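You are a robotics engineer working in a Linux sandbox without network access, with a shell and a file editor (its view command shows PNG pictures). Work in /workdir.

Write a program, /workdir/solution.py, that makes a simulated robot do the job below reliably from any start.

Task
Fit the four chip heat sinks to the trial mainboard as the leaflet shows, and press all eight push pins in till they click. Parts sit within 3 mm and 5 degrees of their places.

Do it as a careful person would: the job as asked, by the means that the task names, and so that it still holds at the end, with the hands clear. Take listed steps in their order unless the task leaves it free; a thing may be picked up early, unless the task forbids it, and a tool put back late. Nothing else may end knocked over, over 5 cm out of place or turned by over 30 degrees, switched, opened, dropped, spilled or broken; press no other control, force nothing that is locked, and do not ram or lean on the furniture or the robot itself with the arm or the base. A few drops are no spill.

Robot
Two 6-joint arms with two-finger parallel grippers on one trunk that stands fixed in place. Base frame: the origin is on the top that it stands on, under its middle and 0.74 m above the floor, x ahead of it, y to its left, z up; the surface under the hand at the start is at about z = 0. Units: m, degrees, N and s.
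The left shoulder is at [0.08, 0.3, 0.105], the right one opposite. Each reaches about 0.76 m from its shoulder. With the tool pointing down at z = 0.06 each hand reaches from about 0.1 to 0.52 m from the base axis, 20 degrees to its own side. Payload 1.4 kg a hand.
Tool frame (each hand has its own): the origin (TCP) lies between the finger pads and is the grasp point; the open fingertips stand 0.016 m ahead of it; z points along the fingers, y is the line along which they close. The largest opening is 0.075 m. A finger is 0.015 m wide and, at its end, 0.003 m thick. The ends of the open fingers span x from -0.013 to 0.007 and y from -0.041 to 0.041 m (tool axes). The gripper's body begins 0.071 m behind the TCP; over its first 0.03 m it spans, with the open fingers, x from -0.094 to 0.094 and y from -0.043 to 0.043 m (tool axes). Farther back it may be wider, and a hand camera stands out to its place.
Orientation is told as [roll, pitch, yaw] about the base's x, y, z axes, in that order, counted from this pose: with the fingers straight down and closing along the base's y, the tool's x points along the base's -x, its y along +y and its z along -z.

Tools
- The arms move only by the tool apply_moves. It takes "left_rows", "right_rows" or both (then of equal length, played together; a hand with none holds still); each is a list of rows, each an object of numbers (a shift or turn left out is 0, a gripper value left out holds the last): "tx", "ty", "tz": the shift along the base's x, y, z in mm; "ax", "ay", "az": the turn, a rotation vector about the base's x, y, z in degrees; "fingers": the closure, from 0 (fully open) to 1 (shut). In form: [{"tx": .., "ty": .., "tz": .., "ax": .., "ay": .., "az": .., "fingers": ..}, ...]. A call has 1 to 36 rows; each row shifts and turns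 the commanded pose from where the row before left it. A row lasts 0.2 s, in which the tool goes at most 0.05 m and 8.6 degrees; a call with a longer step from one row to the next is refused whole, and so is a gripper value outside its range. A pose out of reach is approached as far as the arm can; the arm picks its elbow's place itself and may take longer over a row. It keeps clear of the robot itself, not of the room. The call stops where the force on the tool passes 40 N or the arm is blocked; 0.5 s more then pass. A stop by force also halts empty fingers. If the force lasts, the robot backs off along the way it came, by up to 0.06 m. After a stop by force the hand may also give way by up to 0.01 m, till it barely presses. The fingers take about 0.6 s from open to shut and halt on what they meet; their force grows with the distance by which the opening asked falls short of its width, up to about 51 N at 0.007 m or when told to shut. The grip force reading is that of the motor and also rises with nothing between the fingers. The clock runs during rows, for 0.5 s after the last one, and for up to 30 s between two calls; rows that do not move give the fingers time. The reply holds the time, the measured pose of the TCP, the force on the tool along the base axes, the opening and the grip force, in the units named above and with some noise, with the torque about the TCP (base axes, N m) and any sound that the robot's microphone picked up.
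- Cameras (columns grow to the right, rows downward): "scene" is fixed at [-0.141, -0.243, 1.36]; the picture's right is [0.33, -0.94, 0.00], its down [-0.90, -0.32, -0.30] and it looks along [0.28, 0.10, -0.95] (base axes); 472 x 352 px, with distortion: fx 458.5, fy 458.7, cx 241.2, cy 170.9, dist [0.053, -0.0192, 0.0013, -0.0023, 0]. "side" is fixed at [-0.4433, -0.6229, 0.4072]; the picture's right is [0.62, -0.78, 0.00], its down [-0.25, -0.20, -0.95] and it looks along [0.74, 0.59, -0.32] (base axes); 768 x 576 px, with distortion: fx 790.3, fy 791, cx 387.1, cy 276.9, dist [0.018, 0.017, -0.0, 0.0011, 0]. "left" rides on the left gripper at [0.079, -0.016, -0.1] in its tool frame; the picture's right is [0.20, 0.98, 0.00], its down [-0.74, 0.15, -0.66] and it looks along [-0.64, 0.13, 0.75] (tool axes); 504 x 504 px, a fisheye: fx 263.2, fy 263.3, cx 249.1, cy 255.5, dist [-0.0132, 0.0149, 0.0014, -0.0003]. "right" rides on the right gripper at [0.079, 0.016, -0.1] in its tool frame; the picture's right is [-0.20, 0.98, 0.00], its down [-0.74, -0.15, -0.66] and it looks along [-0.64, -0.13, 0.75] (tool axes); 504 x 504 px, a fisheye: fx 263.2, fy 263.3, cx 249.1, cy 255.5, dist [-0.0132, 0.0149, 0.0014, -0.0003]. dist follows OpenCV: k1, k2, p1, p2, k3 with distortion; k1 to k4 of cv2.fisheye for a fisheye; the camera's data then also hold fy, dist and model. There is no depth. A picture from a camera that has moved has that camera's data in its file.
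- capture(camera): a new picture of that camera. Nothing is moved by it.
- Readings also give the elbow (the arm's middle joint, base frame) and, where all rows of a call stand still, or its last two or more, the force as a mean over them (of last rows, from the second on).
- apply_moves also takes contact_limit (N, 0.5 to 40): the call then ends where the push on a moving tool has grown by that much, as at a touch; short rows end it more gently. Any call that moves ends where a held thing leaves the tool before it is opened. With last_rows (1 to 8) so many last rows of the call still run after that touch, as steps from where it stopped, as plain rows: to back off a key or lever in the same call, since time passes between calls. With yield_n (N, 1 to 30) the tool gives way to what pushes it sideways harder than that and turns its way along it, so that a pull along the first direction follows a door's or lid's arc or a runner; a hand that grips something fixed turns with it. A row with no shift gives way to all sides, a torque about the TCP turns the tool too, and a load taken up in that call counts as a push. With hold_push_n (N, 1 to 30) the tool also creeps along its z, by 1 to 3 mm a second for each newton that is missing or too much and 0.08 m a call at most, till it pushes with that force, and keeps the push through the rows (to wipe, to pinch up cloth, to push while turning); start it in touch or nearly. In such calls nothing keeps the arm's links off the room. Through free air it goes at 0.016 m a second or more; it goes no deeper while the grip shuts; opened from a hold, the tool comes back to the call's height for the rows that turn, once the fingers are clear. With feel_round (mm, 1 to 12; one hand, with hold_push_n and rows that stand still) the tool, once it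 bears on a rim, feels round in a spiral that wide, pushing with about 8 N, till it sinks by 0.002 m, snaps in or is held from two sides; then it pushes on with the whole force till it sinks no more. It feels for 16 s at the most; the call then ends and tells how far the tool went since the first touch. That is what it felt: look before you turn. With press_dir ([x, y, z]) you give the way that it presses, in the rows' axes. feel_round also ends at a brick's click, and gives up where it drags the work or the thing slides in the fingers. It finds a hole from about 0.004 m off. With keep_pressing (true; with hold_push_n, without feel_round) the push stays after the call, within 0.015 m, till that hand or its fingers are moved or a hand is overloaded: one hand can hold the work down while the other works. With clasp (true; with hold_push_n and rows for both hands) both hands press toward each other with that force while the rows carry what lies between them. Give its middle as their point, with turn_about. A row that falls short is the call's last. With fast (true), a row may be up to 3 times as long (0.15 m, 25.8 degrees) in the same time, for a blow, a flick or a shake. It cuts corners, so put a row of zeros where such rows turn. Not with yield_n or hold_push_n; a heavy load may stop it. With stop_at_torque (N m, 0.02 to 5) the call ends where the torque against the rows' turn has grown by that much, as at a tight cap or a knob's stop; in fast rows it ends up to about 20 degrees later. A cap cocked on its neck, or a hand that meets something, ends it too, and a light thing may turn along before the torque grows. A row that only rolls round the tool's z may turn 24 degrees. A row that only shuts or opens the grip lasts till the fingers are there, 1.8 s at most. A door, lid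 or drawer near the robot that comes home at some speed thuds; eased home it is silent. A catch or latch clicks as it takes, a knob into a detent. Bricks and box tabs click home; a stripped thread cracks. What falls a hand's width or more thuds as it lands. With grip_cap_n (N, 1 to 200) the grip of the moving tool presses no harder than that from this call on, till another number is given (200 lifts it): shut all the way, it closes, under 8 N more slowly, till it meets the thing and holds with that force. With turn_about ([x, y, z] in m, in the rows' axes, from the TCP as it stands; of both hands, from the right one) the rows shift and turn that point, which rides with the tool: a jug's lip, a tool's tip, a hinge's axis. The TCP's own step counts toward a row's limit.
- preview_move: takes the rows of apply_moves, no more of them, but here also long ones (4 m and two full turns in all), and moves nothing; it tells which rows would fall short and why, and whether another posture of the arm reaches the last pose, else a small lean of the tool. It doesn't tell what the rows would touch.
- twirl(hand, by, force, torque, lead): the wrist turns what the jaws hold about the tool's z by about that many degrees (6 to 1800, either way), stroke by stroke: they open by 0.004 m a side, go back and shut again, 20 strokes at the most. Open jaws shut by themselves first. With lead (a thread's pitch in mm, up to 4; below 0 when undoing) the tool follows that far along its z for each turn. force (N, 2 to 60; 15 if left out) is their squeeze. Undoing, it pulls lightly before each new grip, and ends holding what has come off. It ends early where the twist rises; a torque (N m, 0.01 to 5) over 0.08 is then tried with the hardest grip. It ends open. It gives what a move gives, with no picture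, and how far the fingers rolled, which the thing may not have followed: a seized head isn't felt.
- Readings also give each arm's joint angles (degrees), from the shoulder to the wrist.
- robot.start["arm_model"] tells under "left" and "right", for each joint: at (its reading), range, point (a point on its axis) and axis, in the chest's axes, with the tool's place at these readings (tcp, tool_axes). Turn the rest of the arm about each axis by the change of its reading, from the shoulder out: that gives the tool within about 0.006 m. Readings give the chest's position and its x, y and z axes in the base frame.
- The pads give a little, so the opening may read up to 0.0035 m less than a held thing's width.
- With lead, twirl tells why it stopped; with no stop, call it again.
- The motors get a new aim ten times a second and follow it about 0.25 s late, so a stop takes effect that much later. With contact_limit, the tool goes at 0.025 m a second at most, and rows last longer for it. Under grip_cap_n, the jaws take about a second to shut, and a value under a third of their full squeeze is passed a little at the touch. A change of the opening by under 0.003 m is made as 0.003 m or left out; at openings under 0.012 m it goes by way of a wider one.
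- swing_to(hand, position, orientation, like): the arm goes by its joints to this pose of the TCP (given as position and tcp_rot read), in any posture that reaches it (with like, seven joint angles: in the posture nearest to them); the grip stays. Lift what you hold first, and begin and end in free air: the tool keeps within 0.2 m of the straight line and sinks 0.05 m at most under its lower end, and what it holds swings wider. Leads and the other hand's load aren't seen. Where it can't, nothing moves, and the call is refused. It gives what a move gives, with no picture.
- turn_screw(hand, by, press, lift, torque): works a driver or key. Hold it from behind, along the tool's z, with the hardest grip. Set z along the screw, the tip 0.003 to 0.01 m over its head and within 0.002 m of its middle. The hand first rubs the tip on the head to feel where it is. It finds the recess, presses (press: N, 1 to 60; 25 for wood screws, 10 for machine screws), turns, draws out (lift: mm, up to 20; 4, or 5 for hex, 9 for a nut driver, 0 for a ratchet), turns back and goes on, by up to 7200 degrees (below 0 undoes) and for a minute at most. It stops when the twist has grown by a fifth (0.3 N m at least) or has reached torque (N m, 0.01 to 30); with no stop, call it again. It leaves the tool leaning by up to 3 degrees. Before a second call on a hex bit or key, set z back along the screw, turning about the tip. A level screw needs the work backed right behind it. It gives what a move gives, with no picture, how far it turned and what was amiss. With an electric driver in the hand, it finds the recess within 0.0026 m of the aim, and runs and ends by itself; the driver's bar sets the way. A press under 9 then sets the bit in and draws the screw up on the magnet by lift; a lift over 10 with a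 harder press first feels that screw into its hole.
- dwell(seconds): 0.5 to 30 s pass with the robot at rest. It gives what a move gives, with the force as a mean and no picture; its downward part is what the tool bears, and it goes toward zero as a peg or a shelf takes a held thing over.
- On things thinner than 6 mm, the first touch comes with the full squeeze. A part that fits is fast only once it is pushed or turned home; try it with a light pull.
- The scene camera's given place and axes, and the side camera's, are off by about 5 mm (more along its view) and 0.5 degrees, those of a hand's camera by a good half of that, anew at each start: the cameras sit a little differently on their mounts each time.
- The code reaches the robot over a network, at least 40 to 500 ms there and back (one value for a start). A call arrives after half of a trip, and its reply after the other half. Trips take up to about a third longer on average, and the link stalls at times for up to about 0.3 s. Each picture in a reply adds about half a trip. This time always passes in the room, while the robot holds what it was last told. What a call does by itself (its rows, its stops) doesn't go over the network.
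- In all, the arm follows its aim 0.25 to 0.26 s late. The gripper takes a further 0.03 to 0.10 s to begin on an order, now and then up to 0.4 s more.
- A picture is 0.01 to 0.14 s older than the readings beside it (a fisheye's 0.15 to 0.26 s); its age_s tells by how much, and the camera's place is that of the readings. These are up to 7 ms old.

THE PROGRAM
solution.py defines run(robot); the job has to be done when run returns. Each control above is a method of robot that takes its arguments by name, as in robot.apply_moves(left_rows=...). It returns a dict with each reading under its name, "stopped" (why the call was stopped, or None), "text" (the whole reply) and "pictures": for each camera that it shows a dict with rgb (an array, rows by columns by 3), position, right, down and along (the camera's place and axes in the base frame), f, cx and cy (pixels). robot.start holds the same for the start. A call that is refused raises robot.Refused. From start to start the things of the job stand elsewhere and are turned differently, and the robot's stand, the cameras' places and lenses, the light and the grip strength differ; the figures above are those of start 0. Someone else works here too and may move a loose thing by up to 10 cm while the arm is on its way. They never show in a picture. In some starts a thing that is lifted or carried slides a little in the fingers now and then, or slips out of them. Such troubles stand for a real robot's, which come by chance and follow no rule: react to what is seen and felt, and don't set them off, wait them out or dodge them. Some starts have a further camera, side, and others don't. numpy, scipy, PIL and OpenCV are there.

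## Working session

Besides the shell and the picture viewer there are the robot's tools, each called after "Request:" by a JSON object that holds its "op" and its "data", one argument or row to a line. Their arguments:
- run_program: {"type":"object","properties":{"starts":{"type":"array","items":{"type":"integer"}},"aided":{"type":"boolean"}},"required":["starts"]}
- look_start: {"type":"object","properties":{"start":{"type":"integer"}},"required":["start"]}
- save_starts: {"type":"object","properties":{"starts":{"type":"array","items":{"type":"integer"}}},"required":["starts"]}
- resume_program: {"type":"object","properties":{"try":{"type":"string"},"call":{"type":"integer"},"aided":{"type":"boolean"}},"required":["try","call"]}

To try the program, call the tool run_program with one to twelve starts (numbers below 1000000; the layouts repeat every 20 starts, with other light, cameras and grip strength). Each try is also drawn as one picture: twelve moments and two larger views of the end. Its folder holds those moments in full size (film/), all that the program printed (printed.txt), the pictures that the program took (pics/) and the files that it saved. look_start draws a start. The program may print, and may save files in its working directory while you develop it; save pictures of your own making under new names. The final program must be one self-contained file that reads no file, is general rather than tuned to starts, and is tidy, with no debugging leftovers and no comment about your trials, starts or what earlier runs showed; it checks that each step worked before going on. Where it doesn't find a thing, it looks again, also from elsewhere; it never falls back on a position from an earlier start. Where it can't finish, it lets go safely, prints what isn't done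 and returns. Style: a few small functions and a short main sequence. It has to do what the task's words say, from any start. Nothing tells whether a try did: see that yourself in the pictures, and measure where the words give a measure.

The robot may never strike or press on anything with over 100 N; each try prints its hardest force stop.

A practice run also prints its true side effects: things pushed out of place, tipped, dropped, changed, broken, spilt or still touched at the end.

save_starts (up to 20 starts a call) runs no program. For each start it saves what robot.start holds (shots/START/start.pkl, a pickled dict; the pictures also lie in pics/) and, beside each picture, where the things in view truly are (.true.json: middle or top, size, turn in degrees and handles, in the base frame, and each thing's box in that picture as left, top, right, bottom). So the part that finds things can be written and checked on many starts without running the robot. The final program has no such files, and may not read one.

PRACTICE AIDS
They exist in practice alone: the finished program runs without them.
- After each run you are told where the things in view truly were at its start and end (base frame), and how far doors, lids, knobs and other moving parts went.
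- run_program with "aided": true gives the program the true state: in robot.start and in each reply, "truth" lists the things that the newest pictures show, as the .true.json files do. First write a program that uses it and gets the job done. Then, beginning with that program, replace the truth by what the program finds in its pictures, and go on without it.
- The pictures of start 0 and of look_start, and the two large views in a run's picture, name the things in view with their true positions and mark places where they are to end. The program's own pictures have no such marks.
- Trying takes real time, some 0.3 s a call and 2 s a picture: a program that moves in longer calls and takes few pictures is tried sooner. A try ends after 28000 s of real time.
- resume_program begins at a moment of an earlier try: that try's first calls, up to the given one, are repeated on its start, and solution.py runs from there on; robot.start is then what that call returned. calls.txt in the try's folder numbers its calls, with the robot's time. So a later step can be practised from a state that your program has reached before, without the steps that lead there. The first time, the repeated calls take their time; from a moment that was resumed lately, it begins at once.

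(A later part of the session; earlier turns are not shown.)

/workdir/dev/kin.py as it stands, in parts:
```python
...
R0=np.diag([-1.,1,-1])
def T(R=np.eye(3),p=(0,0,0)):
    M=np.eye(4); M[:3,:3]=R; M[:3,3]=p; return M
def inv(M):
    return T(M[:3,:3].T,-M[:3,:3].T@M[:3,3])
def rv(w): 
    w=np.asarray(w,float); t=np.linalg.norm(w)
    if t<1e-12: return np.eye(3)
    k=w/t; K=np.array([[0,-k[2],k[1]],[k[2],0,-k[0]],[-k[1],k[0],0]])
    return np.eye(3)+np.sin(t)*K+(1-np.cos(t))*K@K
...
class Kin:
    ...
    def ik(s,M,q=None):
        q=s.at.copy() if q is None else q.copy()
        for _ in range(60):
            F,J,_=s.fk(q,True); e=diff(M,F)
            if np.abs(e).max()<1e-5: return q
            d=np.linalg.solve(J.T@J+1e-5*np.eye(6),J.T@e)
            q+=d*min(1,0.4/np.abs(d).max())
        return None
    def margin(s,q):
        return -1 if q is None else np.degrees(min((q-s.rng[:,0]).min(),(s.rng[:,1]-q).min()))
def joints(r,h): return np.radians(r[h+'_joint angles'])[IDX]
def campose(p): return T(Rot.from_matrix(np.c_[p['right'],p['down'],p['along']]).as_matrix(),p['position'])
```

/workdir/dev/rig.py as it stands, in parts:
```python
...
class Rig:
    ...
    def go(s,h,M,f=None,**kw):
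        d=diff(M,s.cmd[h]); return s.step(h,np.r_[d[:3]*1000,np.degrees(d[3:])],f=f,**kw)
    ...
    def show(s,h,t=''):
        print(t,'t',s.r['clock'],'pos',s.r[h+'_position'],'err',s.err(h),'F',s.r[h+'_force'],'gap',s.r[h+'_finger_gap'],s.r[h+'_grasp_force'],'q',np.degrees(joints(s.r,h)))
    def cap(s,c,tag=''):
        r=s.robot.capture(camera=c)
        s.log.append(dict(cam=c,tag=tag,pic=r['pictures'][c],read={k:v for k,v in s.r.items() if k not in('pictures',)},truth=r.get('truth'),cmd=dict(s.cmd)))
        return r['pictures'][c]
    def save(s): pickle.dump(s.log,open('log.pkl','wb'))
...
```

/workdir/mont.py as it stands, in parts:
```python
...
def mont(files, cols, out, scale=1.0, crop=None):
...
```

View /workdir/tmp/a.png

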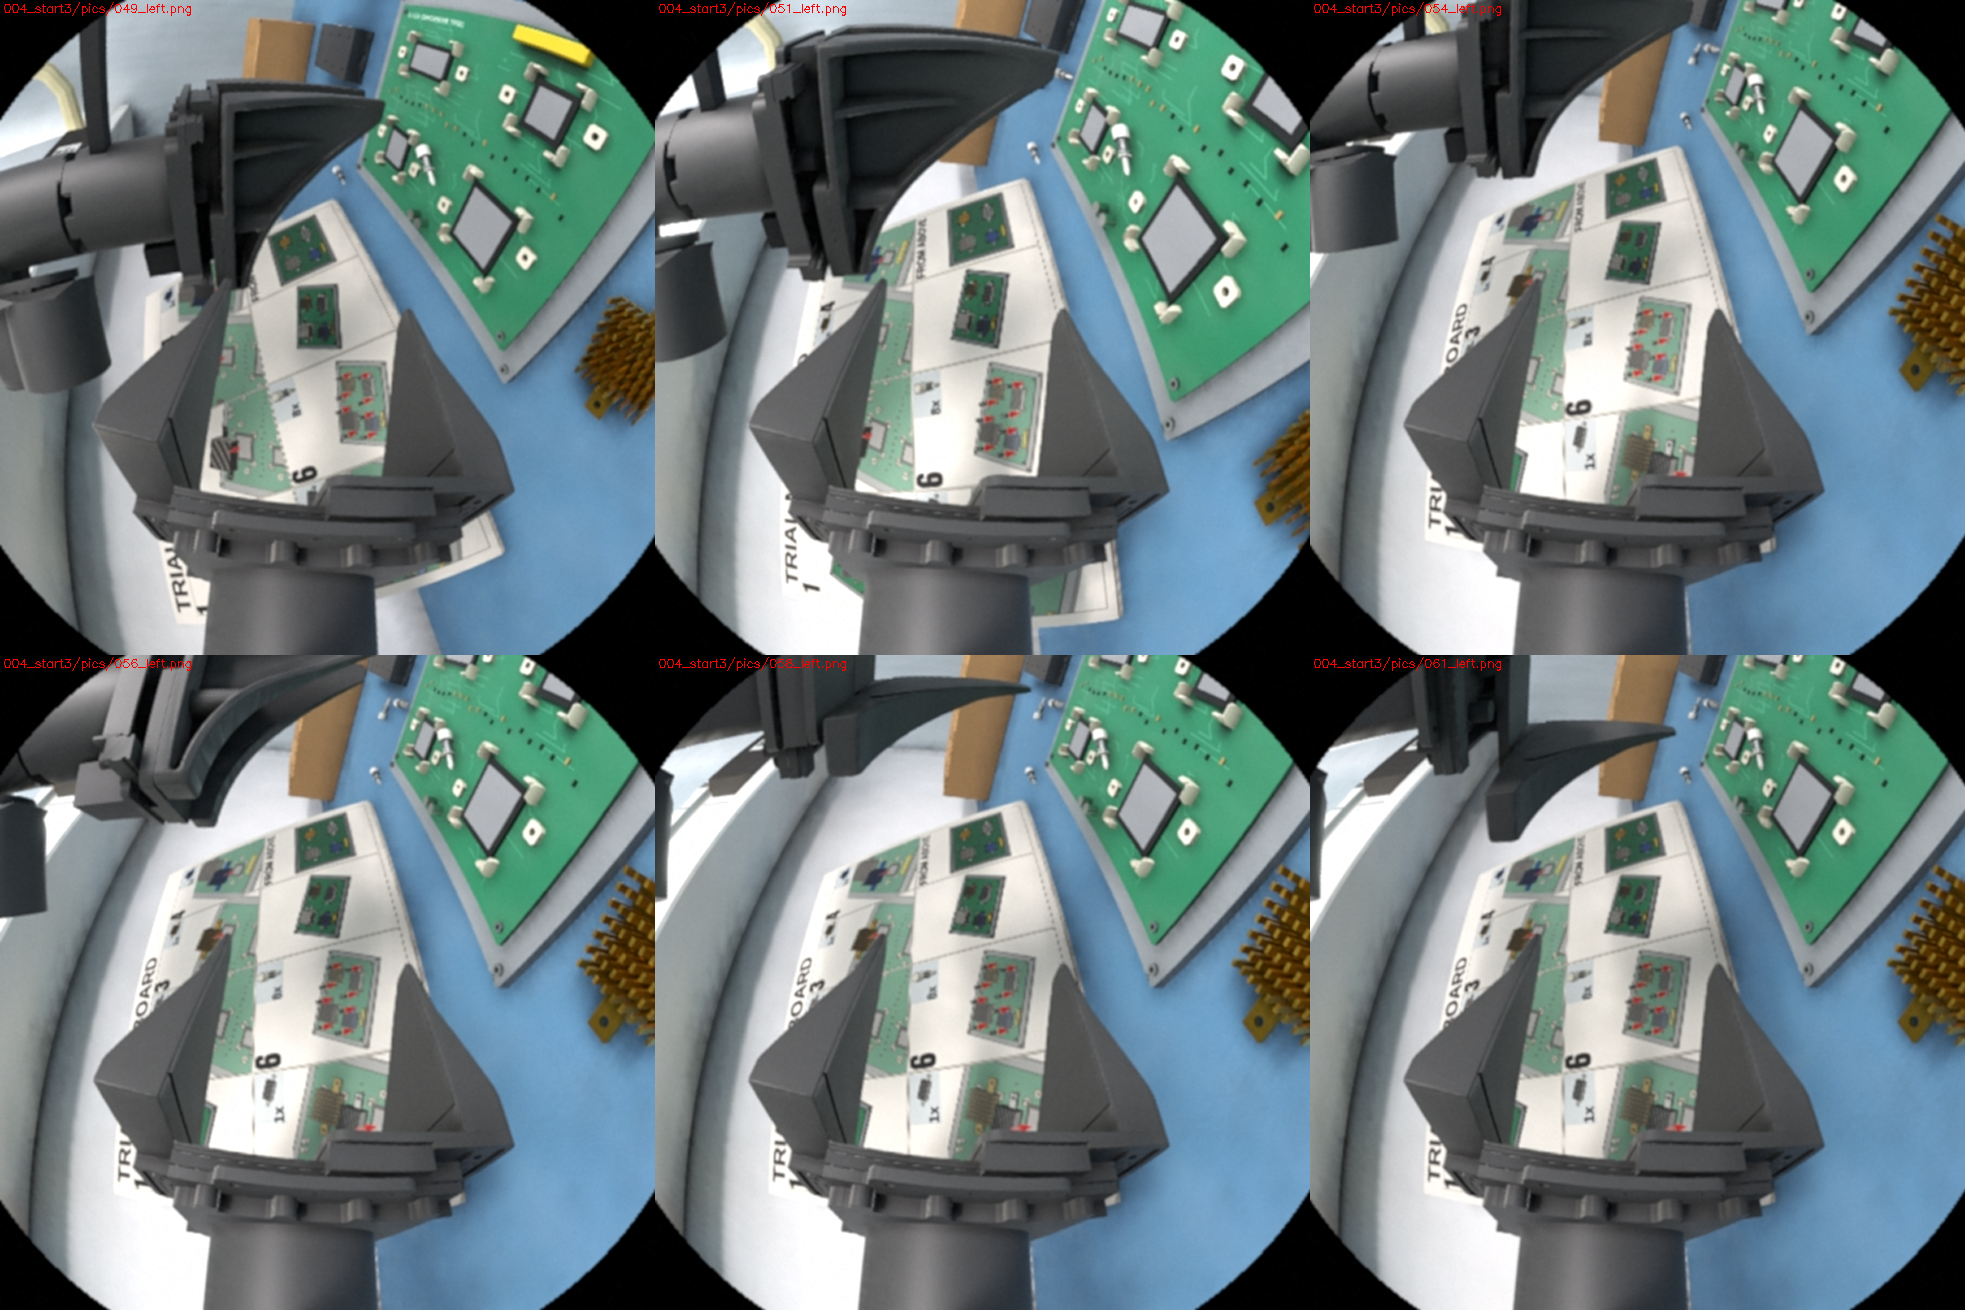

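```bash
cd /workdir; cat > dev/vis.py <<'E'
import cv2, numpy as np
from kin import *
def project(p,X,C=None):
    C=campose(p) if C is None else C
    c=(np.asarray(X,float)-C[:3,3])@C[:3,:3]
    x,y,z=c[...,0],c[...,1],c[...,2]; k=p['dist']
    if p['model']=='fisheye':
        r=np.hypot(x,y)+1e-12; t=np.arctan2(r,z); t2=t*t
        s=t*(1+t2*(k[0]+t2*(k[1]+t2*(k[2]+t2*k[3]))))/r; u,v=x*s,y*s
    else:
        x,y=x/z,y/z; r2=x*x+y*y; s=1+r2*(k[0]+r2*(k[1]+r2*k[4]))
        u=x*s+2*k[2]*x*y+k[3]*(r2+2*x*x); v=y*s+k[2]*(r2+2*y*y)+2*k[3]*x*y
    return np.stack([p['f']*u+p['cx'],p['fy']*v+p['cy']],-1)
def rays(p,uv,C=None):
    C=campose(p) if C is None else C
    uv=np.asarray(uv,float); x=(uv[...,0]-p['cx'])/p['f']; y=(uv[...,1]-p['cy'])/p['fy']; k=p['dist']
    if p['model']=='fisheye':
        r=np.hypot(x,y)+1e-12; t=r.copy()
        for _ in range(8):
            t2=t*t; t=r/(1+t2*(k[0]+t2*(k[1]+t2*(k[2]+t2*k[3]))))
        d=np.stack([x/r*np.sin(t),y/r*np.sin(t),np.cos(t)],-1)
    else:
        K=np.array([[p['f'],0,p['cx']],[0,p['fy'],p['cy']],[0,0,1]])
        n=cv2.undistortPoints(uv.reshape(-1,1,2),K,np.array(k)).reshape(uv.shape)
        d=np.concatenate([n,np.ones_like(n[...,:1])],-1); d/=np.linalg.norm(d,axis=-1,keepdims=True)
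    return d@C[:3,:3].T
def onplane(p,uv,z,C=None):
    C=campose(p) if C is None else C
    d=rays(p,uv,C); return C[:3,3]+d*((z-C[2,3])/d[...,2])[...,None]
def ortho(p,x0,x1,y0,y1,z,res,C=None,interp=cv2.INTER_CUBIC):
    # rows: x from x1 down to x0; cols: y from y1 down to y0
    xs=np.arange(x1,x0,-res); ys=np.arange(y1,y0,-res)
    X,Y=np.meshgrid(xs,ys,indexing='ij')
    uv=project(p,np.stack([X,Y,np.full_like(X,z)],-1),C).astype(np.float32)
    return cv2.remap(p['rgb'],uv[...,0],uv[...,1],interp)
def bgr(a): return np.ascontiguousarray(a[...,::-1])
E
cat > solution.py <<'E'
import sys; sys.path.insert(0,'/workdir/dev')
from rig import *
from vis import *
def run(robot):
    g=Rig(robot); rng=np.random.default_rng(0)
    p=robot.start['pictures']['scene']
    o=ortho(p,0.2,0.5,-0.4,0.45,0.008,0.002).astype(float)
    m=(o[...,1]>1.25*o[...,0])&(o[...,1]>1.15*o[...,2])
    i,j=np.nonzero(m); c=np.array([0.5-np.median(i)*0.002,0.45-np.median(j)*0.002]); print(c)
    for h,sy in (('left',0.3),('right',-0.3)):
        home=g.cmd[h].copy(); K=g.K[h]; n=0; qprev=joints(g.r,h)
        poses=[]
        while len(poses)<24:
            pos=np.r_[c+rng.uniform([-0.02,-0.08],[0.1,0.08]),rng.uniform(0.065,0.13)]
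            az=np.arctan2(pos[1]-sy,pos[0]-0.06)
            R=rv([0,0,az])@rv(np.radians([rng.uniform(-15,15),rng.uniform(-25,15),0]))@rv([0,0,np.radians(rng.uniform(-80,80))])@R0
            M=T(R,pos); q=K.ik(M)
            cam=M@[0.079,0,-0.1,1]; look=cam[:3]+R@[-0.2,0,1]*cam[2]
            if K.margin(q)>5 and np.linalg.norm(look[:2]-c)<0.06 and (M@[-0.094,0,-0.07,1])[0]<0.53: poses.append((q[5],M))
        poses.sort(key=lambda a:a[0]); poses=poses[::2]+poses[1::2][::-1]
        for _,M in poses:
            g.go(h,M,hold=1); g.show(h); g.cap(h)
        g.go(h,home)
    g.log.append(robot.start)
    g.save()
E
```

```text
(no output)
```

Request:
{"op": "run_program", "data": {
  "starts": [2,11,18,13],
  "aided": true
}}

```text
start 2: the program ran to its end; ended at 99 s after 98 calls; force stops 0; side effects: none; picture: runs/005_start2/film.png
truly, at the start (base frame, m): chip heat sink middle [0.389, 0.137, 0.013], turned 66.0 degrees; chip heat sink middle [0.271, 0.219, 0.009], turned 3.0 degrees; chip heat sink middle [0.422, 0.31, 0.012], turned 154.0 degrees; chip heat sink middle [0.206, 0.365, 0.008], turned -26.0 degrees; push pin middle [0.491, -0.116, 0.004], turned -42.0 degrees; push pin middle [0.243, -0.311, 0.004], turned 78.0 degrees; push pin middle [0.174, -0.078, 0.004], turned -120.0 degrees; push pin middle [0.497, -0.222, 0.004], turned -24.0 degrees; push pin middle [0.473, -0.308, 0.004], turned -35.0 degrees; push pin middle [0.425, -0.235, 0.004], turned 14.0 degrees; push pin middle [0.296, -0.337, 0.004], turned 58.0 degrees; carton middle [0.48, 0.475, 0.045], turned 0.0 degrees; carton middle [0.48, -0.555, 0.045], turned 0.0 degrees; trial mainboard leaflet middle [0.627, -0.054, 0.133], turned -88.0 degrees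; carton middle [0.48, 0.705, 0.045], turned 0.0 degrees
truly, at the end (base frame, m): chip heat sink middle [0.389, 0.137, 0.013], turned 66.0 degrees; chip heat sink middle [0.271, 0.219, 0.009], turned 3.0 degrees; chip heat sink middle [0.422, 0.31, 0.012], turned 154.0 degrees; chip heat sink middle [0.206, 0.365, 0.008], turned -26.0 degrees; push pin middle [0.221, -0.058, 0.004], turned -165.0 degrees; push pin middle [0.491, -0.116, 0.004], turned -42.0 degrees; push pin middle [0.243, -0.311, 0.004], turned 78.0 degrees; push pin middle [0.174, -0.078, 0.004], turned -120.0 degrees; push pin middle [0.497, -0.222, 0.004], turned -24.0 degrees; push pin middle [0.473, -0.308, 0.004], turned -35.0 degrees; push pin middle [0.425, -0.235, 0.004], turned 14.0 degrees; push pin middle [0.296, -0.337, 0.004], turned 58.0 degrees; carton middle [0.48, 0.475, 0.045], turned 0.0 degrees; carton middle [0.48, -0.555, 0.045], turned 0.0 degrees; trial mainboard leaflet middle [0.627, -0.054, 0.133], turned -88.0 degrees; carton middle [0.48, 0.705, 0.045], turned 0.0 degrees
2.7, -2.1] gap 0.075 0.1 q [35.1 25.3 87.6 57.5 82.3 31.4]
 t 68.4 pos [0.3819, -0.1024, 0.0652] err [-0.4  2.1 -2.7 -0.1  0.6  0.5] F [3.3, 1.7, 0.1] gap 0.075 0.0 q [ 28.2  10.8 107.7  39.4  93.5  47.6]
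 t 70.3 pos [0.391, -0.125, 0.0872] err [-2.2  0.1  1.4 -0.2 -0.7  0.6] F [-5.7, -0.8, -1.9] gap 0.075 0.1 q [17.3 28.5 80.  72.3 78.1 53.2]
 t 72.0 pos [0.4376, -0.0633, 0.1027] err [-2.4  0.7  1.9  0.5 -0.2  0.2] F [-4.9, -2.2, -1.7] gap 0.075 0.1 q [29.7 38.6 57.1 76.  96.1 56.1]
 t 74.0 pos [0.3711, -0.1324, 0.0657] err [ 2.5  0.9 -1.4 -0.4  0.   0.3] F [2.4, 0.9, -0.1] gap 0.075 0.0 q [ 14.1  13.1 108.   47.6  72.5  60.5]
 t 75.7 pos [0.4076, -0.0867, 0.0977] err [-0.6 -0.6  2.3  0.6 -0.2  0. ] F [-2.7, -1.6, -1.6] gap 0.075 0.1 q [27.  19.4 88.6 55.7 92.2 61.1]
 t 77.2 pos [0.3426, -0.1115, 0.1139] err [ 0.8  0.4 -3.6  0.2  0.5  0.1] F [-2.6, -1.4, -1.7] gap 0.075 0.0 q [29.1 16.  88.1 73.2 94.4 66.2]
 t 78.8 pos [0.3492, -0.045, 0.0722] err [ 1.7 -0.4  6.   0.3 -0.7 -0.5] F [-0.3, -0.3, 1.1] gap 0.075 0.0 q [36.3 21.4 90.8 58.5 91.6 61.5]
 t 80.3 pos [0.3924, -0.1129, 0.0929] err [-0.8 -1.5  1.5  0.1 -0.4 -0.1] F [-3.5, -1.0, -1.9] gap 0.075 0.1 q [22.8 25.6 80.6 69.9 87.6 57.1]
 t 81.4 pos [0.406, -0.1278, 0.0834] err [-0.1  1.8  4.9  0.5 -0.3 -0.2] F [0.0, 0.6, 1.1] gap 0.075 0.0 q [21.5 26.8 80.4 68.3 90.8 55.4]
 t 83.0 pos [0.4433, -0.1317, 0.0806] err [-0.   0.4  3.  -0.4 -0.5 -0. ] F [-7.3, -0.1, -2.1] gap 0.075 0.2 q [13.8 39.9 63.7 76.5 76.1 49. ]
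 t 85.1 pos [0.3548, -0.0737, 0.0979] err [ 0.5 -0.  -0.1  0.3  0.7 -0.4] F [3.7, 0.7, 1.6] gap 0.075 0.1 q [30.8 19.9 87.5 62.  83.6 34.5]
 t 86.6 pos [0.4252, -0.0453, 0.075] err [-2.4 -0.7  8.4  0.8  0.3 -0.2] F [-1.4, -0.6, 1.2] gap 0.075 0.1 q [33.3 24.3 87.6 43.1 93.1 28.8]
 t 88.2 pos [0.3789, -0.0588, 0.0813] err [ 2.6  2.  -2.8  0.5  0.5 -0.1] F [2.0, 1.4, -0.4] gap 0.075 0.0 q [38.8 21.9 87.9 53.3 99.2 19.9]
 t 89.7 pos [0.4415, -0.0193, 0.0792] err [-1.7  0.5  4.5  0.7  0.  -0.4] F [-3.1, -2.7, -0.6] gap 0.075 0.0 q [ 39.1  39.3  62.1  60.5 102.   15.9]
 t 91.6 pos [0.3467, -0.0263, 0.0634] err [ 0.9  2.7 -2.4  0.1  1.  -0.3] F [3.1, 3.7, 0.5] gap 0.075 0.0 q [ 50.8  17.9  99.8  40.2 105.2  -7.1]
 t 93.4 pos [0.3783, -0.0385, 0.0799] err [-0.9  0.5  1.7  0.3 -0.3 -0. ] F [-3.3, -3.1, -0.7] gap 0.075 0.1 q [ 43.5  25.1  84.   55.4  92.3 -31.4]
 t 95.1 pos [0.3528, -0.0123, 0.0818] err [ 5.1  1.3 -1.4 -0.2 -0.3 -0.9] F [3.4, 1.7, 0.8] gap 0.075 0.0 q [ 47.6  23.6  85.5  56.6  85.8 -50.6]

start 11: the program ran to its end; ended at 106 s after 98 calls; force stops 0; side effects: none; picture: runs/005_start11/film.png
truly, at the start (base frame, m): chip heat sink middle [0.439, 0.273, 0.013], turned 158.0 degrees; chip heat sink middle [0.101, 0.129, 0.009], turned -74.0 degrees; chip heat sink middle [0.396, 0.391, 0.012], turned 131.0 degrees; chip heat sink middle [0.336, 0.256, 0.008], turned -86.0 degrees; push pin middle [0.175, -0.207, 0.004], turned -10.0 degrees; push pin middle [0.261, -0.275, 0.004], turned 80.0 degrees; push pin middle [0.269, -0.143, 0.004], turned -122.0 degrees; push pin middle [0.432, -0.327, 0.004], turned -126.0 degrees; push pin middle [0.172, -0.148, 0.004], turned 125.0 degrees; push pin middle [0.172, -0.071, 0.004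], turned -63.0 degrees; push pin middle [0.482, -0.034, 0.004], turned -153.0 degrees; push pin middle [0.216, -0.308, 0.004], turned -102.0 degrees; carton middle [0.48, -0.455, 0.045], turned 0.0 degrees; carton middle [0.48, 0.575, 0.045], turned 0.0 degrees; trial mainboard leaflet middle [0.628, 0.06, 0.133], turned -89.0 degrees
truly, at the end (base frame, m): chip heat sink middle [0.439, 0.273, 0.013], turned 158.0 degrees; chip heat sink middle [0.101, 0.129, 0.009], turned -74.0 degrees; chip heat sink middle [0.396, 0.391, 0.012], turned 131.0 degrees; chip heat sink middle [0.336, 0.256, 0.008], turned -86.0 degrees; push pin middle [0.175, -0.207, 0.004], turned -10.0 degrees; push pin middle [0.261, -0.275, 0.004], turned 80.0 degrees; push pin middle [0.269, -0.143, 0.004], turned -122.0 degrees; push pin middle [0.432, -0.327, 0.004], turned -126.0 degrees; push pin middle [0.172, -0.148, 0.004], turned 125.0 degrees; push pin middle [0.172, -0.071, 0.004], turned -63.0 degrees; push pin middle [0.482, -0.034, 0.004], turned -153.0 degrees; push pin middle [0.216, -0.308, 0.004], turned -102.0 degrees; carton middle [0.48, -0.455, 0.045], turned 0.0 degrees; carton middle [0.48, 0.575, 0.045], turned 0.0 degrees; trial mainboard leaflet middle [0.628, 0.06, 0.133], turned -89.0 degrees
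4] gap 0.0749 0.0 q [33.1 46.3 48.3 80.  79.1 20.2]
 t 72.2 pos [0.4112, 0.0491, 0.0972] err [ -2.9  -3.4 -10.8  -1.1   1.5   0.3] F [-0.9, -0.3, -2.1] gap 0.0749 0.0 q [42.3 44.3 49.5 67.3 90.1 29.7]
 t 73.7 pos [0.3774, 0.0328, 0.0755] err [ 0.4 -0.9 -3.6 -0.1  0.6  0.1] F [3.9, 3.0, 0.8] gap 0.0749 0.0 q [44.7 36.8 66.6 61.  93.4 32.5]
 t 75.6 pos [0.4076, -0.0025, 0.0824] err [ 0.2 -0.7  3.8 -0.1 -0.6  0.6] F [-5.2, -4.0, -1.9] gap 0.0749 0.1 q [35.3 48.  46.5 80.3 86.1 44.2]
 t 77.3 pos [0.3716, 0.036, 0.0688] err [ 0.9  0.6 -3.2 -0.2  0.6  0.2] F [3.2, 3.0, -0.1] gap 0.0749 0.0 q [41.2 29.3 82.2 48.2 85.7 52.1]
 t 79.0 pos [0.4031, 0.0429, 0.0692] err [-0.2 -1.4  3.6 -0.  -0.8  0.7] F [-6.0, -4.9, -1.9] gap 0.0749 0.3 q [37.6 48.7 49.8 72.6 80.7 55.4]
 t 80.7 pos [0.4277, -0.0026, 0.0648] err [-0.4  0.4 -4.2 -0.3  0.5  0.6] F [5.7, 3.3, 1.4] gap 0.0749 0.0 q [32.2 33.  77.9 51.  84.6 65.2]
 t 82.6 pos [0.4036, -0.0093, 0.0949] err [ 0.5 -0.4 -9.8 -0.   1.3 -0.6] F [0.4, 0.1, -1.7] gap 0.0749 0.1 q [ 41.   27.3  77.9  55.2 103.9  53. ]
 t 84.5 pos [0.3868, 0.0099, 0.1145] err [-1.6 -0.2  1.8  0.1 -0.5 -0.4] F [-8.6, -5.1, -3.3] gap 0.0749 0.1 q [35.1 37.  60.  71.8 78.3 48.4]
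 t 86.2 pos [0.3952, 0.0312, 0.074] err [ 0.1 -1.1 -5.5 -0.2  1.4 -0.5] F [4.9, 3.2, 1.7] gap 0.0749 0.1 q [37.9 36.3 70.1 55.2 79.7 36. ]
 t 87.7 pos [0.3914, 0.026, 0.1073] err [-0.1 -1.7  3.2 -0.1 -0.6 -0.7] F [-6.2, -4.5, -2.9] gap 0.0749 0.0 q [37.6 42.4 51.8 73.1 78.6 32. ]
 t 89.6 pos [0.4268, 0.0278, 0.0617] err [-0.6 -0.8 -5.9 -0.3  1.  -0.5] F [6.7, 6.1, 1.0] gap 0.0749 0.0 q [42.6 40.8 63.8 55.  99.1 26.3]
 t 91.5 pos [0.344, 0.0636, 0.0671] err [-1.8 -1.5  1.7  0.6 -0.2 -0.5] F [-1.9, -1.2, -0.4] gap 0.0749 0.0 q [53.5 47.9 49.2 74.4 99.5 20.9]
 t 93.6 pos [0.3513, 0.0374, 0.0868] err [-1.3  0.3 -1.5 -0.3 -0.1 -0.2] F [-3.7, -3.7, -2.7] gap 0.0749 0.1 q [ 46.5  48.2  44.6  81.4  80.1 -10.5]
 t 95.9 pos [0.3645, 0.1066, 0.0749] err [-0.3 -1.5  8.3  1.   0.3 -0.6] F [-0.5, -2.0, 1.0] gap 0.0749 0.0 q [ 59.1  54.1  38.2  72.7 100.3 -31.9]
 t 97.6 pos [0.3617, 0.0829, 0.1103] err [ 0.   1.3 -3.9 -0.6  0.2 -0.2] F [0.9, 1.0, 0.2] gap 0.0749 0.1 q [ 51.5  40.9  52.3  67.6  80.  -37.9]
 t 99.3 pos [0.3413, 0.02, 0.0711] err [-0.1  0.7 -4.6 -0.2  1.1 -0.2] F [1.4, 3.8, 0.9] gap 0.0749 0.0 q [ 55.1  20.3  95.5  41.1  95.6 -46.7]
 t 101.1 pos [0.3652, 0.0782, 0.0684] err [-1.1 -2.7  2.3  0.9  0.3 -0.7] F [-3.2, -6.4, -0.4] gap 0.0749 0.1 q [ 59.3  43.4  60.2  62.8 102.5 -51.7]

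start 18: the program ran to its end; ended at 99 s after 98 calls; force stops 0; side effects: none; picture: runs/005_start18/film.png
truly, at the start (base frame, m): chip heat sink middle [0.43, 0.225, 0.013], turned -19.0 degrees; chip heat sink middle [0.359, 0.373, 0.009], turned 109.0 degrees; chip heat sink middle [0.274, 0.392, 0.012], turned -90.0 degrees; chip heat sink middle [0.251, 0.227, 0.008], turned 135.0 degrees; push pin middle [0.416, -0.204, 0.004], turned 87.0 degrees; push pin middle [0.481, 0.071, 0.004], turned -66.0 degrees; push pin middle [0.501, 0.016, 0.004], turned -54.0 degrees; push pin middle [0.479, -0.012, 0.004], turned -124.0 degrees; push pin middle [0.268, 0.09, 0.011], turned 142.0 degrees; push pin middle [0.203, -0.109, 0.004], turned -177.0 degrees; push pin middle [0.429, -0.272, 0.004], turned -37.0 degrees; push pin middle [0.351, -0.299, 0.004], turned -2.0 degrees; carton middle [0.48, -0.455, 0.045], turned 0.0 degrees; carton middle [0.48, 0.575, 0.045], turned 0.0 degrees; trial mainboard leaflet middle [0.624, 0.06, 0.133], turned -90.0 degrees
truly, at the end (base frame, m): chip heat sink middle [0.43, 0.225, 0.013], turned -19.0 degrees; chip heat sink middle [0.359, 0.373, 0.009], turned 109.0 degrees; chip heat sink middle [0.274, 0.392, 0.012], turned -90.0 degrees; chip heat sink middle [0.251, 0.227, 0.008], turned 135.0 degrees; push pin middle [0.416, -0.204, 0.004], turned 87.0 degrees; push pin middle [0.474, 0.162, 0.004], turned -17.0 degrees; push pin middle [0.501, 0.016, 0.004], turned -54.0 degrees; push pin middle [0.479, -0.012, 0.004], turned -124.0 degrees; push pin middle [0.268, 0.09, 0.011], turned 142.0 degrees; push pin middle [0.203, -0.109, 0.004], turned -177.0 degrees; push pin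 middle [0.429, -0.272, 0.004], turned -37.0 degrees; push pin middle [0.351, -0.299, 0.004], turned -2.0 degrees; carton middle [0.48, -0.455, 0.045], turned 0.0 degrees; carton middle [0.48, 0.575, 0.045], turned 0.0 degrees; trial mainboard leaflet middle [0.624, 0.06, 0.133], turned -90.0 degrees
8  0.4] F [-8.8, -5.9, -3.9] gap 0.075 0.1 q [37.5 51.4 36.5 79.1 78.3 31.4]
 t 68.2 pos [0.4135, 0.0423, 0.0764] err [ 0.4 -0.  -3.1 -0.1  0.7  0.3] F [5.7, 4.7, 1.9] gap 0.075 0.0 q [37.7 41.5 61.  58.6 79.9 35.6]
 t 70.0 pos [0.4168, -0.0264, 0.0761] err [-1.1  1.2 -4.5 -0.5  0.3  0.4] F [6.1, 2.8, 1.6] gap 0.075 0.1 q [27.  29.  83.9 48.3 72.7 49.6]
 t 72.0 pos [0.4207, -0.0001, 0.1074] err [-0.4 -1.2  2.7  0.6 -0.3  0. ] F [-5.3, -4.7, -3.2] gap 0.075 0.1 q [ 40.6  30.2  71.   57.3 104.3  52.4]
 t 73.8 pos [0.4235, 0.0594, 0.0727] err [ 2.2  5.1  7.1  1.1 -2.2  0.5] F [-10.1, -4.4, -3.1] gap 0.075 0.1 q [37.6 57.1 33.6 78.4 80.8 56.2]
 t 75.5 pos [0.38, -0.0297, 0.0661] err [ 1.4  1.6 -1.  -0.7  0.1  0.4] F [4.2, 0.8, 0.8] gap 0.075 0.1 q [28.3 26.6 89.6 52.2 73.  63. ]
 t 77.2 pos [0.4464, 0.0057, 0.0722] err [ 0.3 -1.3  3.2  0.7 -0.1  0. ] F [-6.5, -3.7, -1.7] gap 0.075 0.0 q [31.8 36.6 70.9 53.3 84.3 65.8]
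 t 78.5 pos [0.4189, 0.0149, 0.095] err [ 0.7 -1.  -0.4  0.5  0.1 -0.5] F [0.5, 0.1, -1.0] gap 0.075 0.1 q [37.5 36.7 63.4 63.9 92.6 62.2]
 t 80.0 pos [0.4145, -0.0257, 0.0807] err [-1.6  1.9  2.2  0.4 -0.7 -0.2] F [-5.5, -3.3, -2.2] gap 0.075 0.2 q [33.6 42.7 55.6 76.7 91.4 56.3]
 t 81.7 pos [0.3907, 0.0439, 0.0662] err [ 2.  -1.5 -5.8 -0.7  0.6 -0.8] F [4.6, 3.0, 0.3] gap 0.075 0.0 q [40.6 34.  75.5 50.5 86.4 53. ]
 t 83.1 pos [0.4041, 0.0201, 0.1097] err [-2.3 -0.  -3.  -0.5  0.  -0.1] F [-6.1, -3.4, -2.7] gap 0.075 0.1 q [34.9 44.2 48.7 76.5 78.5 48.6]
 t 84.7 pos [0.3641, 0.0275, 0.0928] err [-0.2 -0.8 -5.2 -0.1  1.2 -0.8] F [3.7, 2.5, 1.3] gap 0.075 0.1 q [41.5 39.2 59.4 71.2 83.8 36. ]
 t 86.3 pos [0.4319, 0.0614, 0.1119] err [-0.2 -1.1  3.9  0.7 -0.1 -0.5] F [-6.4, -6.5, -3.1] gap 0.075 0.0 q [41.8 52.  32.8 74.1 90.2 30.7]
 t 88.1 pos [0.3608, 0.0744, 0.1082] err [ 0.8  1.1 -3.4  0.1  0.8 -0.8] F [5.0, 6.1, 2.4] gap 0.075 0.1 q [51.  46.  43.3 74.6 93.3 14.7]
 t 90.5 pos [0.3502, 0.0537, 0.0829] err [-0.2  3.  -6.3 -0.3  0.1 -0.1] F [-1.0, -1.0, -1.7] gap 0.075 0.0 q [ 48.8  42.4  55.2  71.1  78.4 -26.3]
 t 92.0 pos [0.3805, 0.0902, 0.1179] err [ 0.8 -1.4  3.7  0.6 -0.  -0.7] F [-5.1, -4.8, -2.6] gap 0.075 0.0 q [ 50.2  46.6  40.8  72.4  79.5 -37.7]
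 t 93.7 pos [0.3608, 0.0297, 0.0729] err [ 1.4  0.4 -2.8 -0.1  0.9 -0.6] F [3.1, 4.8, 0.6] gap 0.075 0.1 q [ 53.8  24.4  89.3  42.9  95.6 -46.8]
 t 95.3 pos [0.3592, 0.0072, 0.1199] err [-2.   0.5  2.6 -0.2 -0.5 -0. ] F [-4.9, -3.2, -2.3] gap 0.075 0.0 q [ 46.4  33.7  61.1  75.3  80.4 -48.6]

start 13: the program ran to its end; ended at 102 s after 98 calls; force stops 0; side effects: none; picture: runs/005_start13/film.png
truly, at the start (base frame, m): chip heat sink middle [0.417, 0.309, 0.013], turned 179.0 degrees; chip heat sink middle [0.45, 0.132, 0.009], turned -140.0 degrees; chip heat sink middle [0.206, 0.178, 0.012], turned -155.0 degrees; chip heat sink middle [0.326, 0.128, 0.008], turned -135.0 degrees; push pin middle [0.119, -0.132, 0.004], turned 17.0 degrees; push pin middle [0.467, -0.402, 0.004], turned 94.0 degrees; push pin middle [0.227, -0.263, 0.004], turned -107.0 degrees; push pin middle [0.247, -0.207, 0.004], turned -75.0 degrees; push pin middle [0.139, -0.052, 0.004], turned -86.0 degrees; push pin middle [0.406, -0.257, 0.004], turned 159.0 degrees; push pin middle [0.257, -0.122, 0.01], turned -125.0 degrees; push pin middle [0.39, -0.182, 0.011], turned -20.0 degrees; carton middle [0.48, 0.475, 0.045], turned 0.0 degrees; carton middle [0.48, -0.555, 0.045], turned 0.0 degrees; trial mainboard leaflet middle [0.611, -0.042, 0.133], turned -90.0 degrees; carton middle [0.48, 0.705, 0.045], turned 0.0 degrees
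truly, at the end (base frame, m): chip heat sink middle [0.417, 0.309, 0.013], turned 179.0 degrees; chip heat sink middle [0.45, 0.132, 0.009], turned -140.0 degrees; chip heat sink middle [0.206, 0.178, 0.012], turned -155.0 degrees; chip heat sink middle [0.326, 0.128, 0.008], turned -135.0 degrees; push pin middle [0.119, -0.132, 0.004], turned 17.0 degrees; push pin middle [0.467, -0.402, 0.004], turned 94.0 degrees; push pin middle [0.227, -0.263, 0.004], turned -107.0 degrees; push pin middle [0.247, -0.207, 0.004], turned -75.0 degrees; push pin middle [0.139, -0.052, 0.004], turned -86.0 degrees; push pin middle [0.406, -0.257, 0.004], turned 159.0 degrees; push pin middle [0.257, -0.122, 0.01], turned -125.0 degrees; push pin middle [0.39, -0.182, 0.011], turned -20.0 degrees; carton middle [0.48, 0.475, 0.045], turned 0.0 degrees; carton middle [0.48, -0.555, 0.045], turned 0.0 degrees; trial mainboard leaflet middle [0.611, -0.042, 0.133], turned -90.0 degrees; carton middle [0.48, 0.705, 0.045], turned 0.0 degrees
.0751 0.1 q [ 35.3  31.3  67.   63.3 103.7  28.7]
 t 69.3 pos [0.3663, -0.0822, 0.0942] err [ 0.  -0.5 -3.8 -0.8  0.3  0.4] F [4.2, 2.6, 1.4] gap 0.0751 0.0 q [29.3 21.2 86.4 62.  84.7 34.1]
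 t 70.7 pos [0.3601, -0.0436, 0.1244] err [-1.2 -1.5  1.1  0.7 -0.1  0.3] F [-3.8, -3.2, -2.3] gap 0.0751 0.0 q [38.1 24.3 74.4 69.5 92.9 35. ]
 t 72.5 pos [0.3936, -0.1112, 0.0663] err [-0.7  1.3 -1.6 -0.2  0.8  0.7] F [3.9, 1.9, 1.0] gap 0.0751 0.1 q [ 26.2  12.  105.8  40.1  93.4  47.4]
 t 74.3 pos [0.4038, -0.1213, 0.0936] err [-1.4 -1.9  2.2 -0.4 -0.7  0.2] F [-4.9, -2.7, -1.1] gap 0.0751 0.0 q [21.2 27.1 78.2 70.7 88.  57. ]
 t 75.9 pos [0.3601, -0.0533, 0.0641] err [ 0.6 -0.7 -2.1  0.   0.8 -0.2] F [2.9, 2.7, 0.7] gap 0.0751 0.1 q [34.1 23.7 89.5 58.9 91.  61.1]
 t 77.5 pos [0.389, -0.0999, 0.0826] err [ 0.7 -0.7 -2.4 -0.8  0.6  0.3] F [3.1, 1.8, 1.7] gap 0.0751 0.0 q [25.  16.1 96.6 53.8 89.6 68.4]
 t 79.1 pos [0.3767, -0.0519, 0.0846] err [ 0.8 -2.4  2.   0.8  0.  -0.7] F [-2.7, -1.5, -0.8] gap 0.0751 0.0 q [34.1 19.3 91.3 54.  93.5 60.6]
 t 80.7 pos [0.4501, -0.0704, 0.1048] err [-1.9  1.6  4.   0.7 -0.6 -0.4] F [-5.3, -2.3, -2.6] gap 0.0751 0.2 q [28.1 40.2 53.9 77.1 96.2 56.7]
 t 82.3 pos [0.3733, -0.0696, 0.1214] err [ 2.5 -2.3 -2.5 -0.7  0.6 -0.7] F [4.0, 1.4, 0.5] gap 0.0751 0.0 q [28.8 24.3 76.4 70.3 82.8 43.5]
 t 84.3 pos [0.3824, -0.0229, 0.0959] err [ 1.  -0.6 -2.4  0.1  0.9 -0.3] F [1.6, 0.8, 0.3] gap 0.0751 0.0 q [ 42.6  22.9  83.9  52.9 103.4  34.9]
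 t 86.2 pos [0.3645, -0.0461, 0.0714] err [ 2.7  2.   6.1  0.6 -1.1 -0.3] F [1.8, 0.8, 1.7] gap 0.0751 0.0 q [33.1 26.2 84.9 58.2 82.1 32.2]
 t 87.8 pos [0.4384, -0.0508, 0.0704] err [-1.2  1.8  3.8  0.5  0.   0.1] F [-1.4, -0.2, 0.8] gap 0.0751 0.1 q [32.  26.2 85.9 43.  93.5 28.6]
 t 89.4 pos [0.3916, -0.0682, 0.0814] err [ 3.3  0.6 -2.7  0.7  0.3 -0.6] F [0.4, -0.7, -0.5] gap 0.0751 0.1 q [36.6 22.7 86.8 53.4 99.2 20.2]
 t 91.4 pos [0.3998, -0.1009, 0.0717] err [-1.1 -0.9  1.9 -0.1 -0.5 -0.4] F [-4.6, -1.9, -1.3] gap 0.0751 0.1 q [22.5 36.5 70.2 72.6 76.  18.7]
 t 93.4 pos [0.4537, -0.0303, 0.0785] err [-1.5 -2.5  3.8  0.5  0.5 -0.7] F [-2.6, -2.7, -1.1] gap 0.0751 0.0 q [ 37.1  41.   59.5  62.  101.8  15.8]
 t 95.4 pos [0.3581, -0.0378, 0.0628] err [ 0.3 -0.8 -3.  -0.2  1.1 -0.6] F [1.8, 2.5, 1.6] gap 0.0751 0.1 q [ 48.5  18.4  99.2  40.6 105.5  -7. ]
 t 97.8 pos [0.3588, -0.0226, 0.085] err [-0.9 -1.   1.8 -0.1 -0.3 -0.3] F [-2.8, -2.8, -1.6] gap 0.0751 0.0 q [ 45.9  22.9  85.7  57.   85.7 -50.8]
```

```bash
cd /workdir; cat > tmp/t.py <<'E'
import sys; sys.path.insert(0,'/workdir/dev'); sys.path.insert(0,'/workdir')
from rig import *; from vis import *; from mont import mont
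ims=[]
for s,ks in ((2,(28,33)),(11,(5,30))):
    L=pickle.load(open(f'runs/005_start{s}/log.pkl','rb'))
    y={2:-0.05,11:0.04}[s]
    for k in ks:
        ims.append(bgr(ortho(L[k]['pic'],0.23,0.48,y-0.16,y+0.16,0.01,0.0004)))
mont(ims,2,'tmp/a.png')
E
python3 tmp/t.py
```

```text
(no output)
```

View /workdir/tmp/a.png

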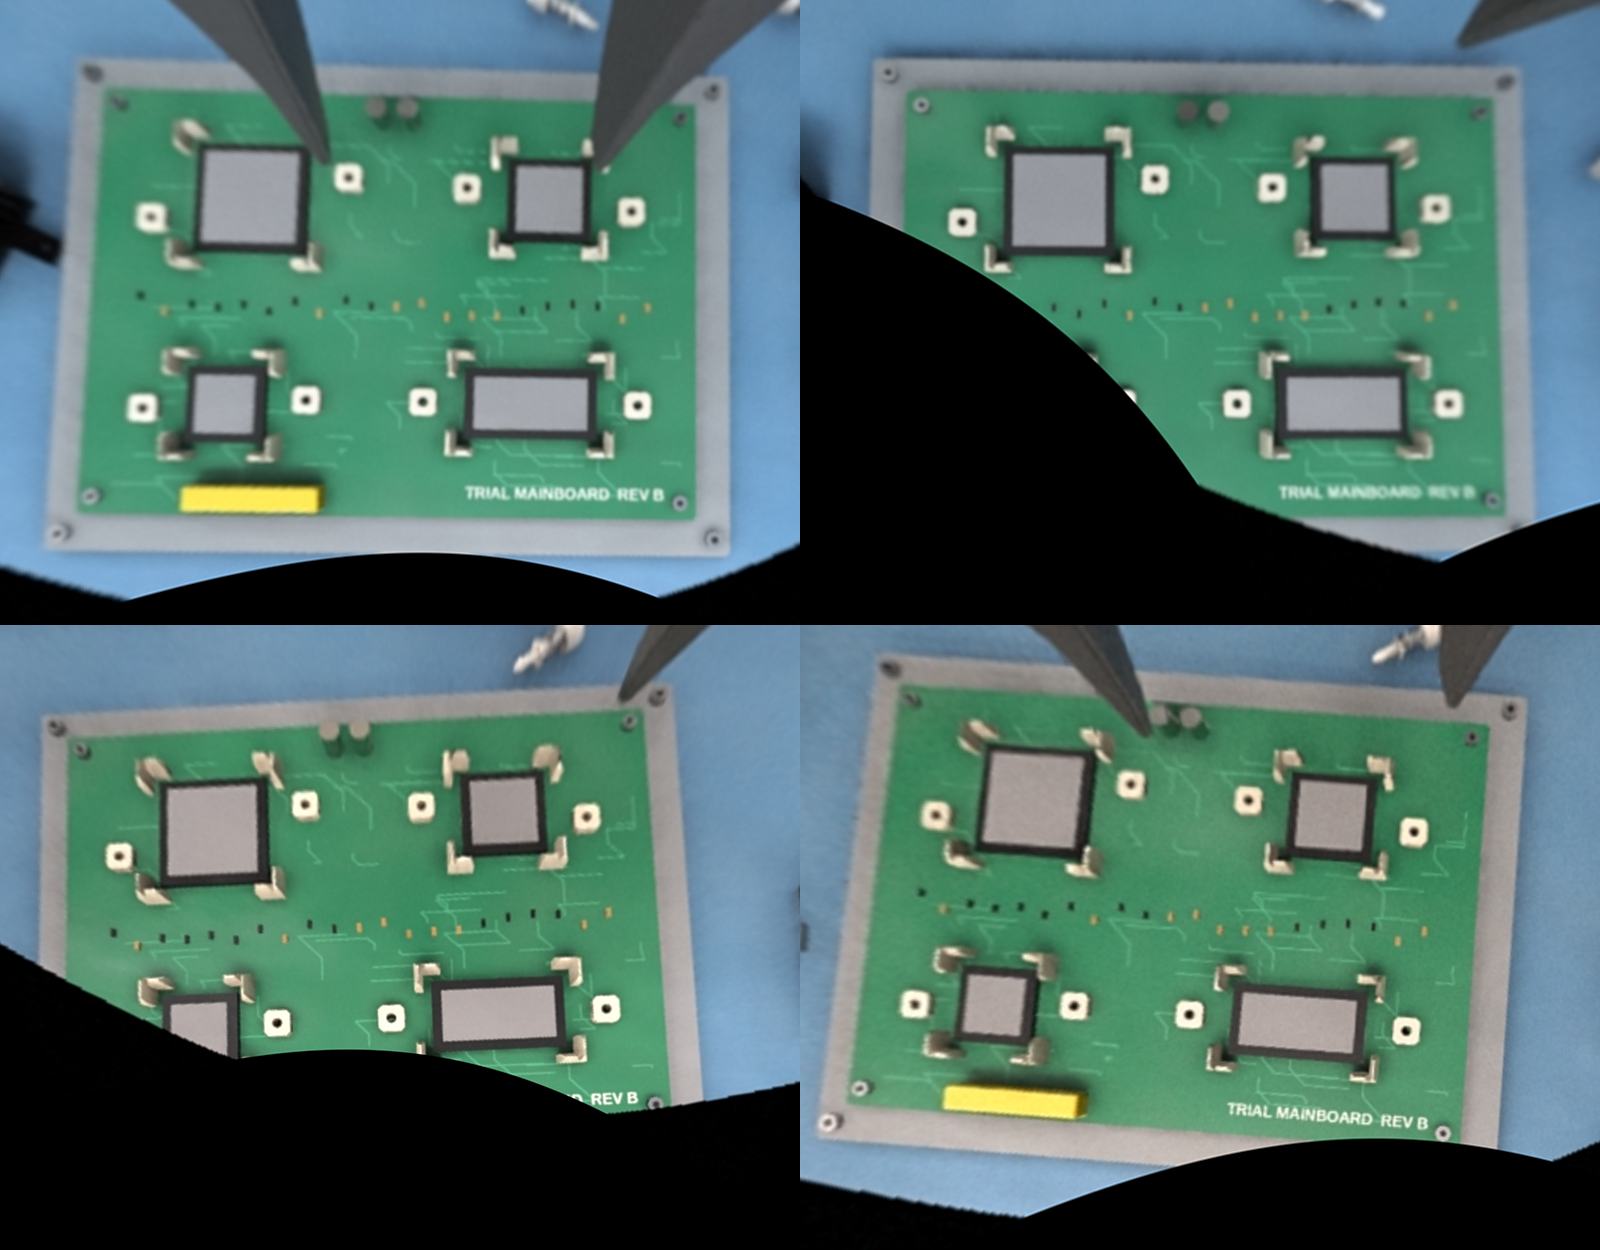

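```bash
cd /workdir; cat > dev/ba1.py <<'E'
import sys; sys.path.insert(0,'/workdir/dev'); sys.path.insert(0,'/workdir')
from rig import *; from vis import *
from scipy.optimize import least_squares
from scipy import ndimage as ni
import itertools
PADS=np.array([[42-8,55+38],[42+8,55-38],[42+5,-60+33],[42-5,-60-33],[-40,62+31],[-40,62-31],[-38,-55+42],[-38,-55-42]])/1000.
PADS=np.c_[PADS,np.full(8,0.012)]
def pads(p):
    im=p['rgb'].astype(np.float32); g=cv2.GaussianBlur(im,(0,0),0.7)
    lum=g.mean(2); green=(g[...,1]>1.3*g[...,0])&(g[...,1]>1.1*g[...,2])
    ref=np.median(g[...,1][green])
    m=g[...,0]>ref*1.05
    f=ni.binary_fill_holes(m); lab,n=ni.label(f&~m); out=[]
    for i,sl in enumerate(ni.find_objects(lab)):
        a=(lab[sl]==i+1); 
        if not 5<a.sum()<120: continue
        yy,xx=np.nonzero(ni.binary_dilation(lab==i+1,iterations=1))
        ring=ni.binary_dilation(lab==i+1,iterations=2)&~ni.binary_dilation(lab==i+1,iterations=1)
        top=np.median(g[...,0][ring])
        if top<ref*1.2 or g[...,0][yy,xx].min()>0.55*top: continue
        w=np.clip(top*0.8-g[yy,xx,0],0,None)
        out.append([xx@w/w.sum(),yy@w/w.sum()])
    return np.array(out)
def delta(x): return T(rv(x[3:6]),x[:3])
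if __name__=='__main__':
  obs=[]
  for s in (2,11,18,13):
    L=pickle.load(open(f'runs/005_start{s}/log.pkl','rb')); st=L.pop()
    c=np.array(eval(open(f'runs/005_start{s}/printed.txt').readline().strip().replace('[ ','[').replace('  ',' ').replace(' ',',')))
    for k,e in enumerate(L):
        p=e['pic']; uv=pads(p)
        if len(uv)<5: continue
        W=onplane(p,uv,0.012)[:,:2]; best=(0,)
        for (i,j) in itertools.permutations(range(len(uv)),2):
          for (a,b) in itertools.combinations(range(8),2):
            zw=complex(*(W[i]-W[j])); zm=complex(*(PADS[a]-PADS[b])[:2]); r=zw/zm
            if abs(zm)<0.09 or abs(abs(r)-1)>0.12 or abs(np.angle(r))>0.35: continue
            P=((PADS[:,0]+1j*PADS[:,1])-complex(*PADS[a,:2]))*r+complex(*W[i])
            D=np.abs(P[:,None]-(W[:,0]+1j*W[:,1])[None]); sc=np.clip(1-D.min(1)/0.008,0,1).sum()
            if sc>best[0]: best=(sc,D,P,r)
        if best[0]<3: continue
        D=best[1]; idx=np.nonzero(D.min(1)<0.008)[0]; u=uv[D.argmin(1)[idx]]
        if len(idx)<5: continue
        P=best[2]; r=best[3]; o=P[0]-complex(*PADS[0,:2])*r
        B=T(rv([0,0,np.angle(r)]),[o.real,o.imag,0]); C0=inv(B)@campose(p)
        f=least_squares(lambda x:(project(p,PADS[idx],C0@delta(x))-u).ravel(),np.zeros(6))
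        obs.append(dict(s=s,k=k,h=e['cam'],idx=idx,uv=u,C=C0@delta(f.x),p={a:b for a,b in p.items() if a!='rgb'},read=e['read'],cmd=e['cmd'],rms=np.sqrt(np.mean(f.fun**2))))
    print(s,len(obs))
  P=PADS.copy()
  for it in range(12):
    for o in obs:
        f=least_squares(lambda x:(project(o['p'],P[o['idx']],o['C']@delta(x))-o['uv']).ravel(),np.zeros(6),method='lm'); o['C']=o['C']@delta(f.x); o['rms']=np.sqrt(np.mean(f.fun**2))
    for i in range(8):
        oo=[(o,o['uv'][list(o['idx']).index(i)]) for o in obs if i in o['idx'] and o['rms']<2]
        P[i,:2]=least_squares(lambda x:np.concatenate([project(o['p'],np.r_[x,0.012],o['C'])-u for o,u in oo]),P[i,:2],method='lm').x
  print(P*1000,np.percentile([o['rms'] for o in obs],[10,50,90,100]))
  pickle.dump((obs,P),open('tmp/obs.pkl','wb'))
E
time python3 dev/ba1.py
```

```text
2 17
11 47
18 83
13 115
[[ 32.8208  93.3411  12.    ]
 [ 49.9694  17.8603  12.    ]
 [ 46.5664 -28.621   12.    ]
 [ 38.017  -93.6181  12.    ]
 [-41.4969  92.9161  12.    ]
 [-37.9141  31.3552  12.    ]
 [-38.1956 -13.169   12.    ]
 [-38.8124 -95.9719  12.    ]] [0.0315 0.0613 0.1046 0.2018]
real	1m8.302s
user	1m5.517s
sys	0m0.548s
```

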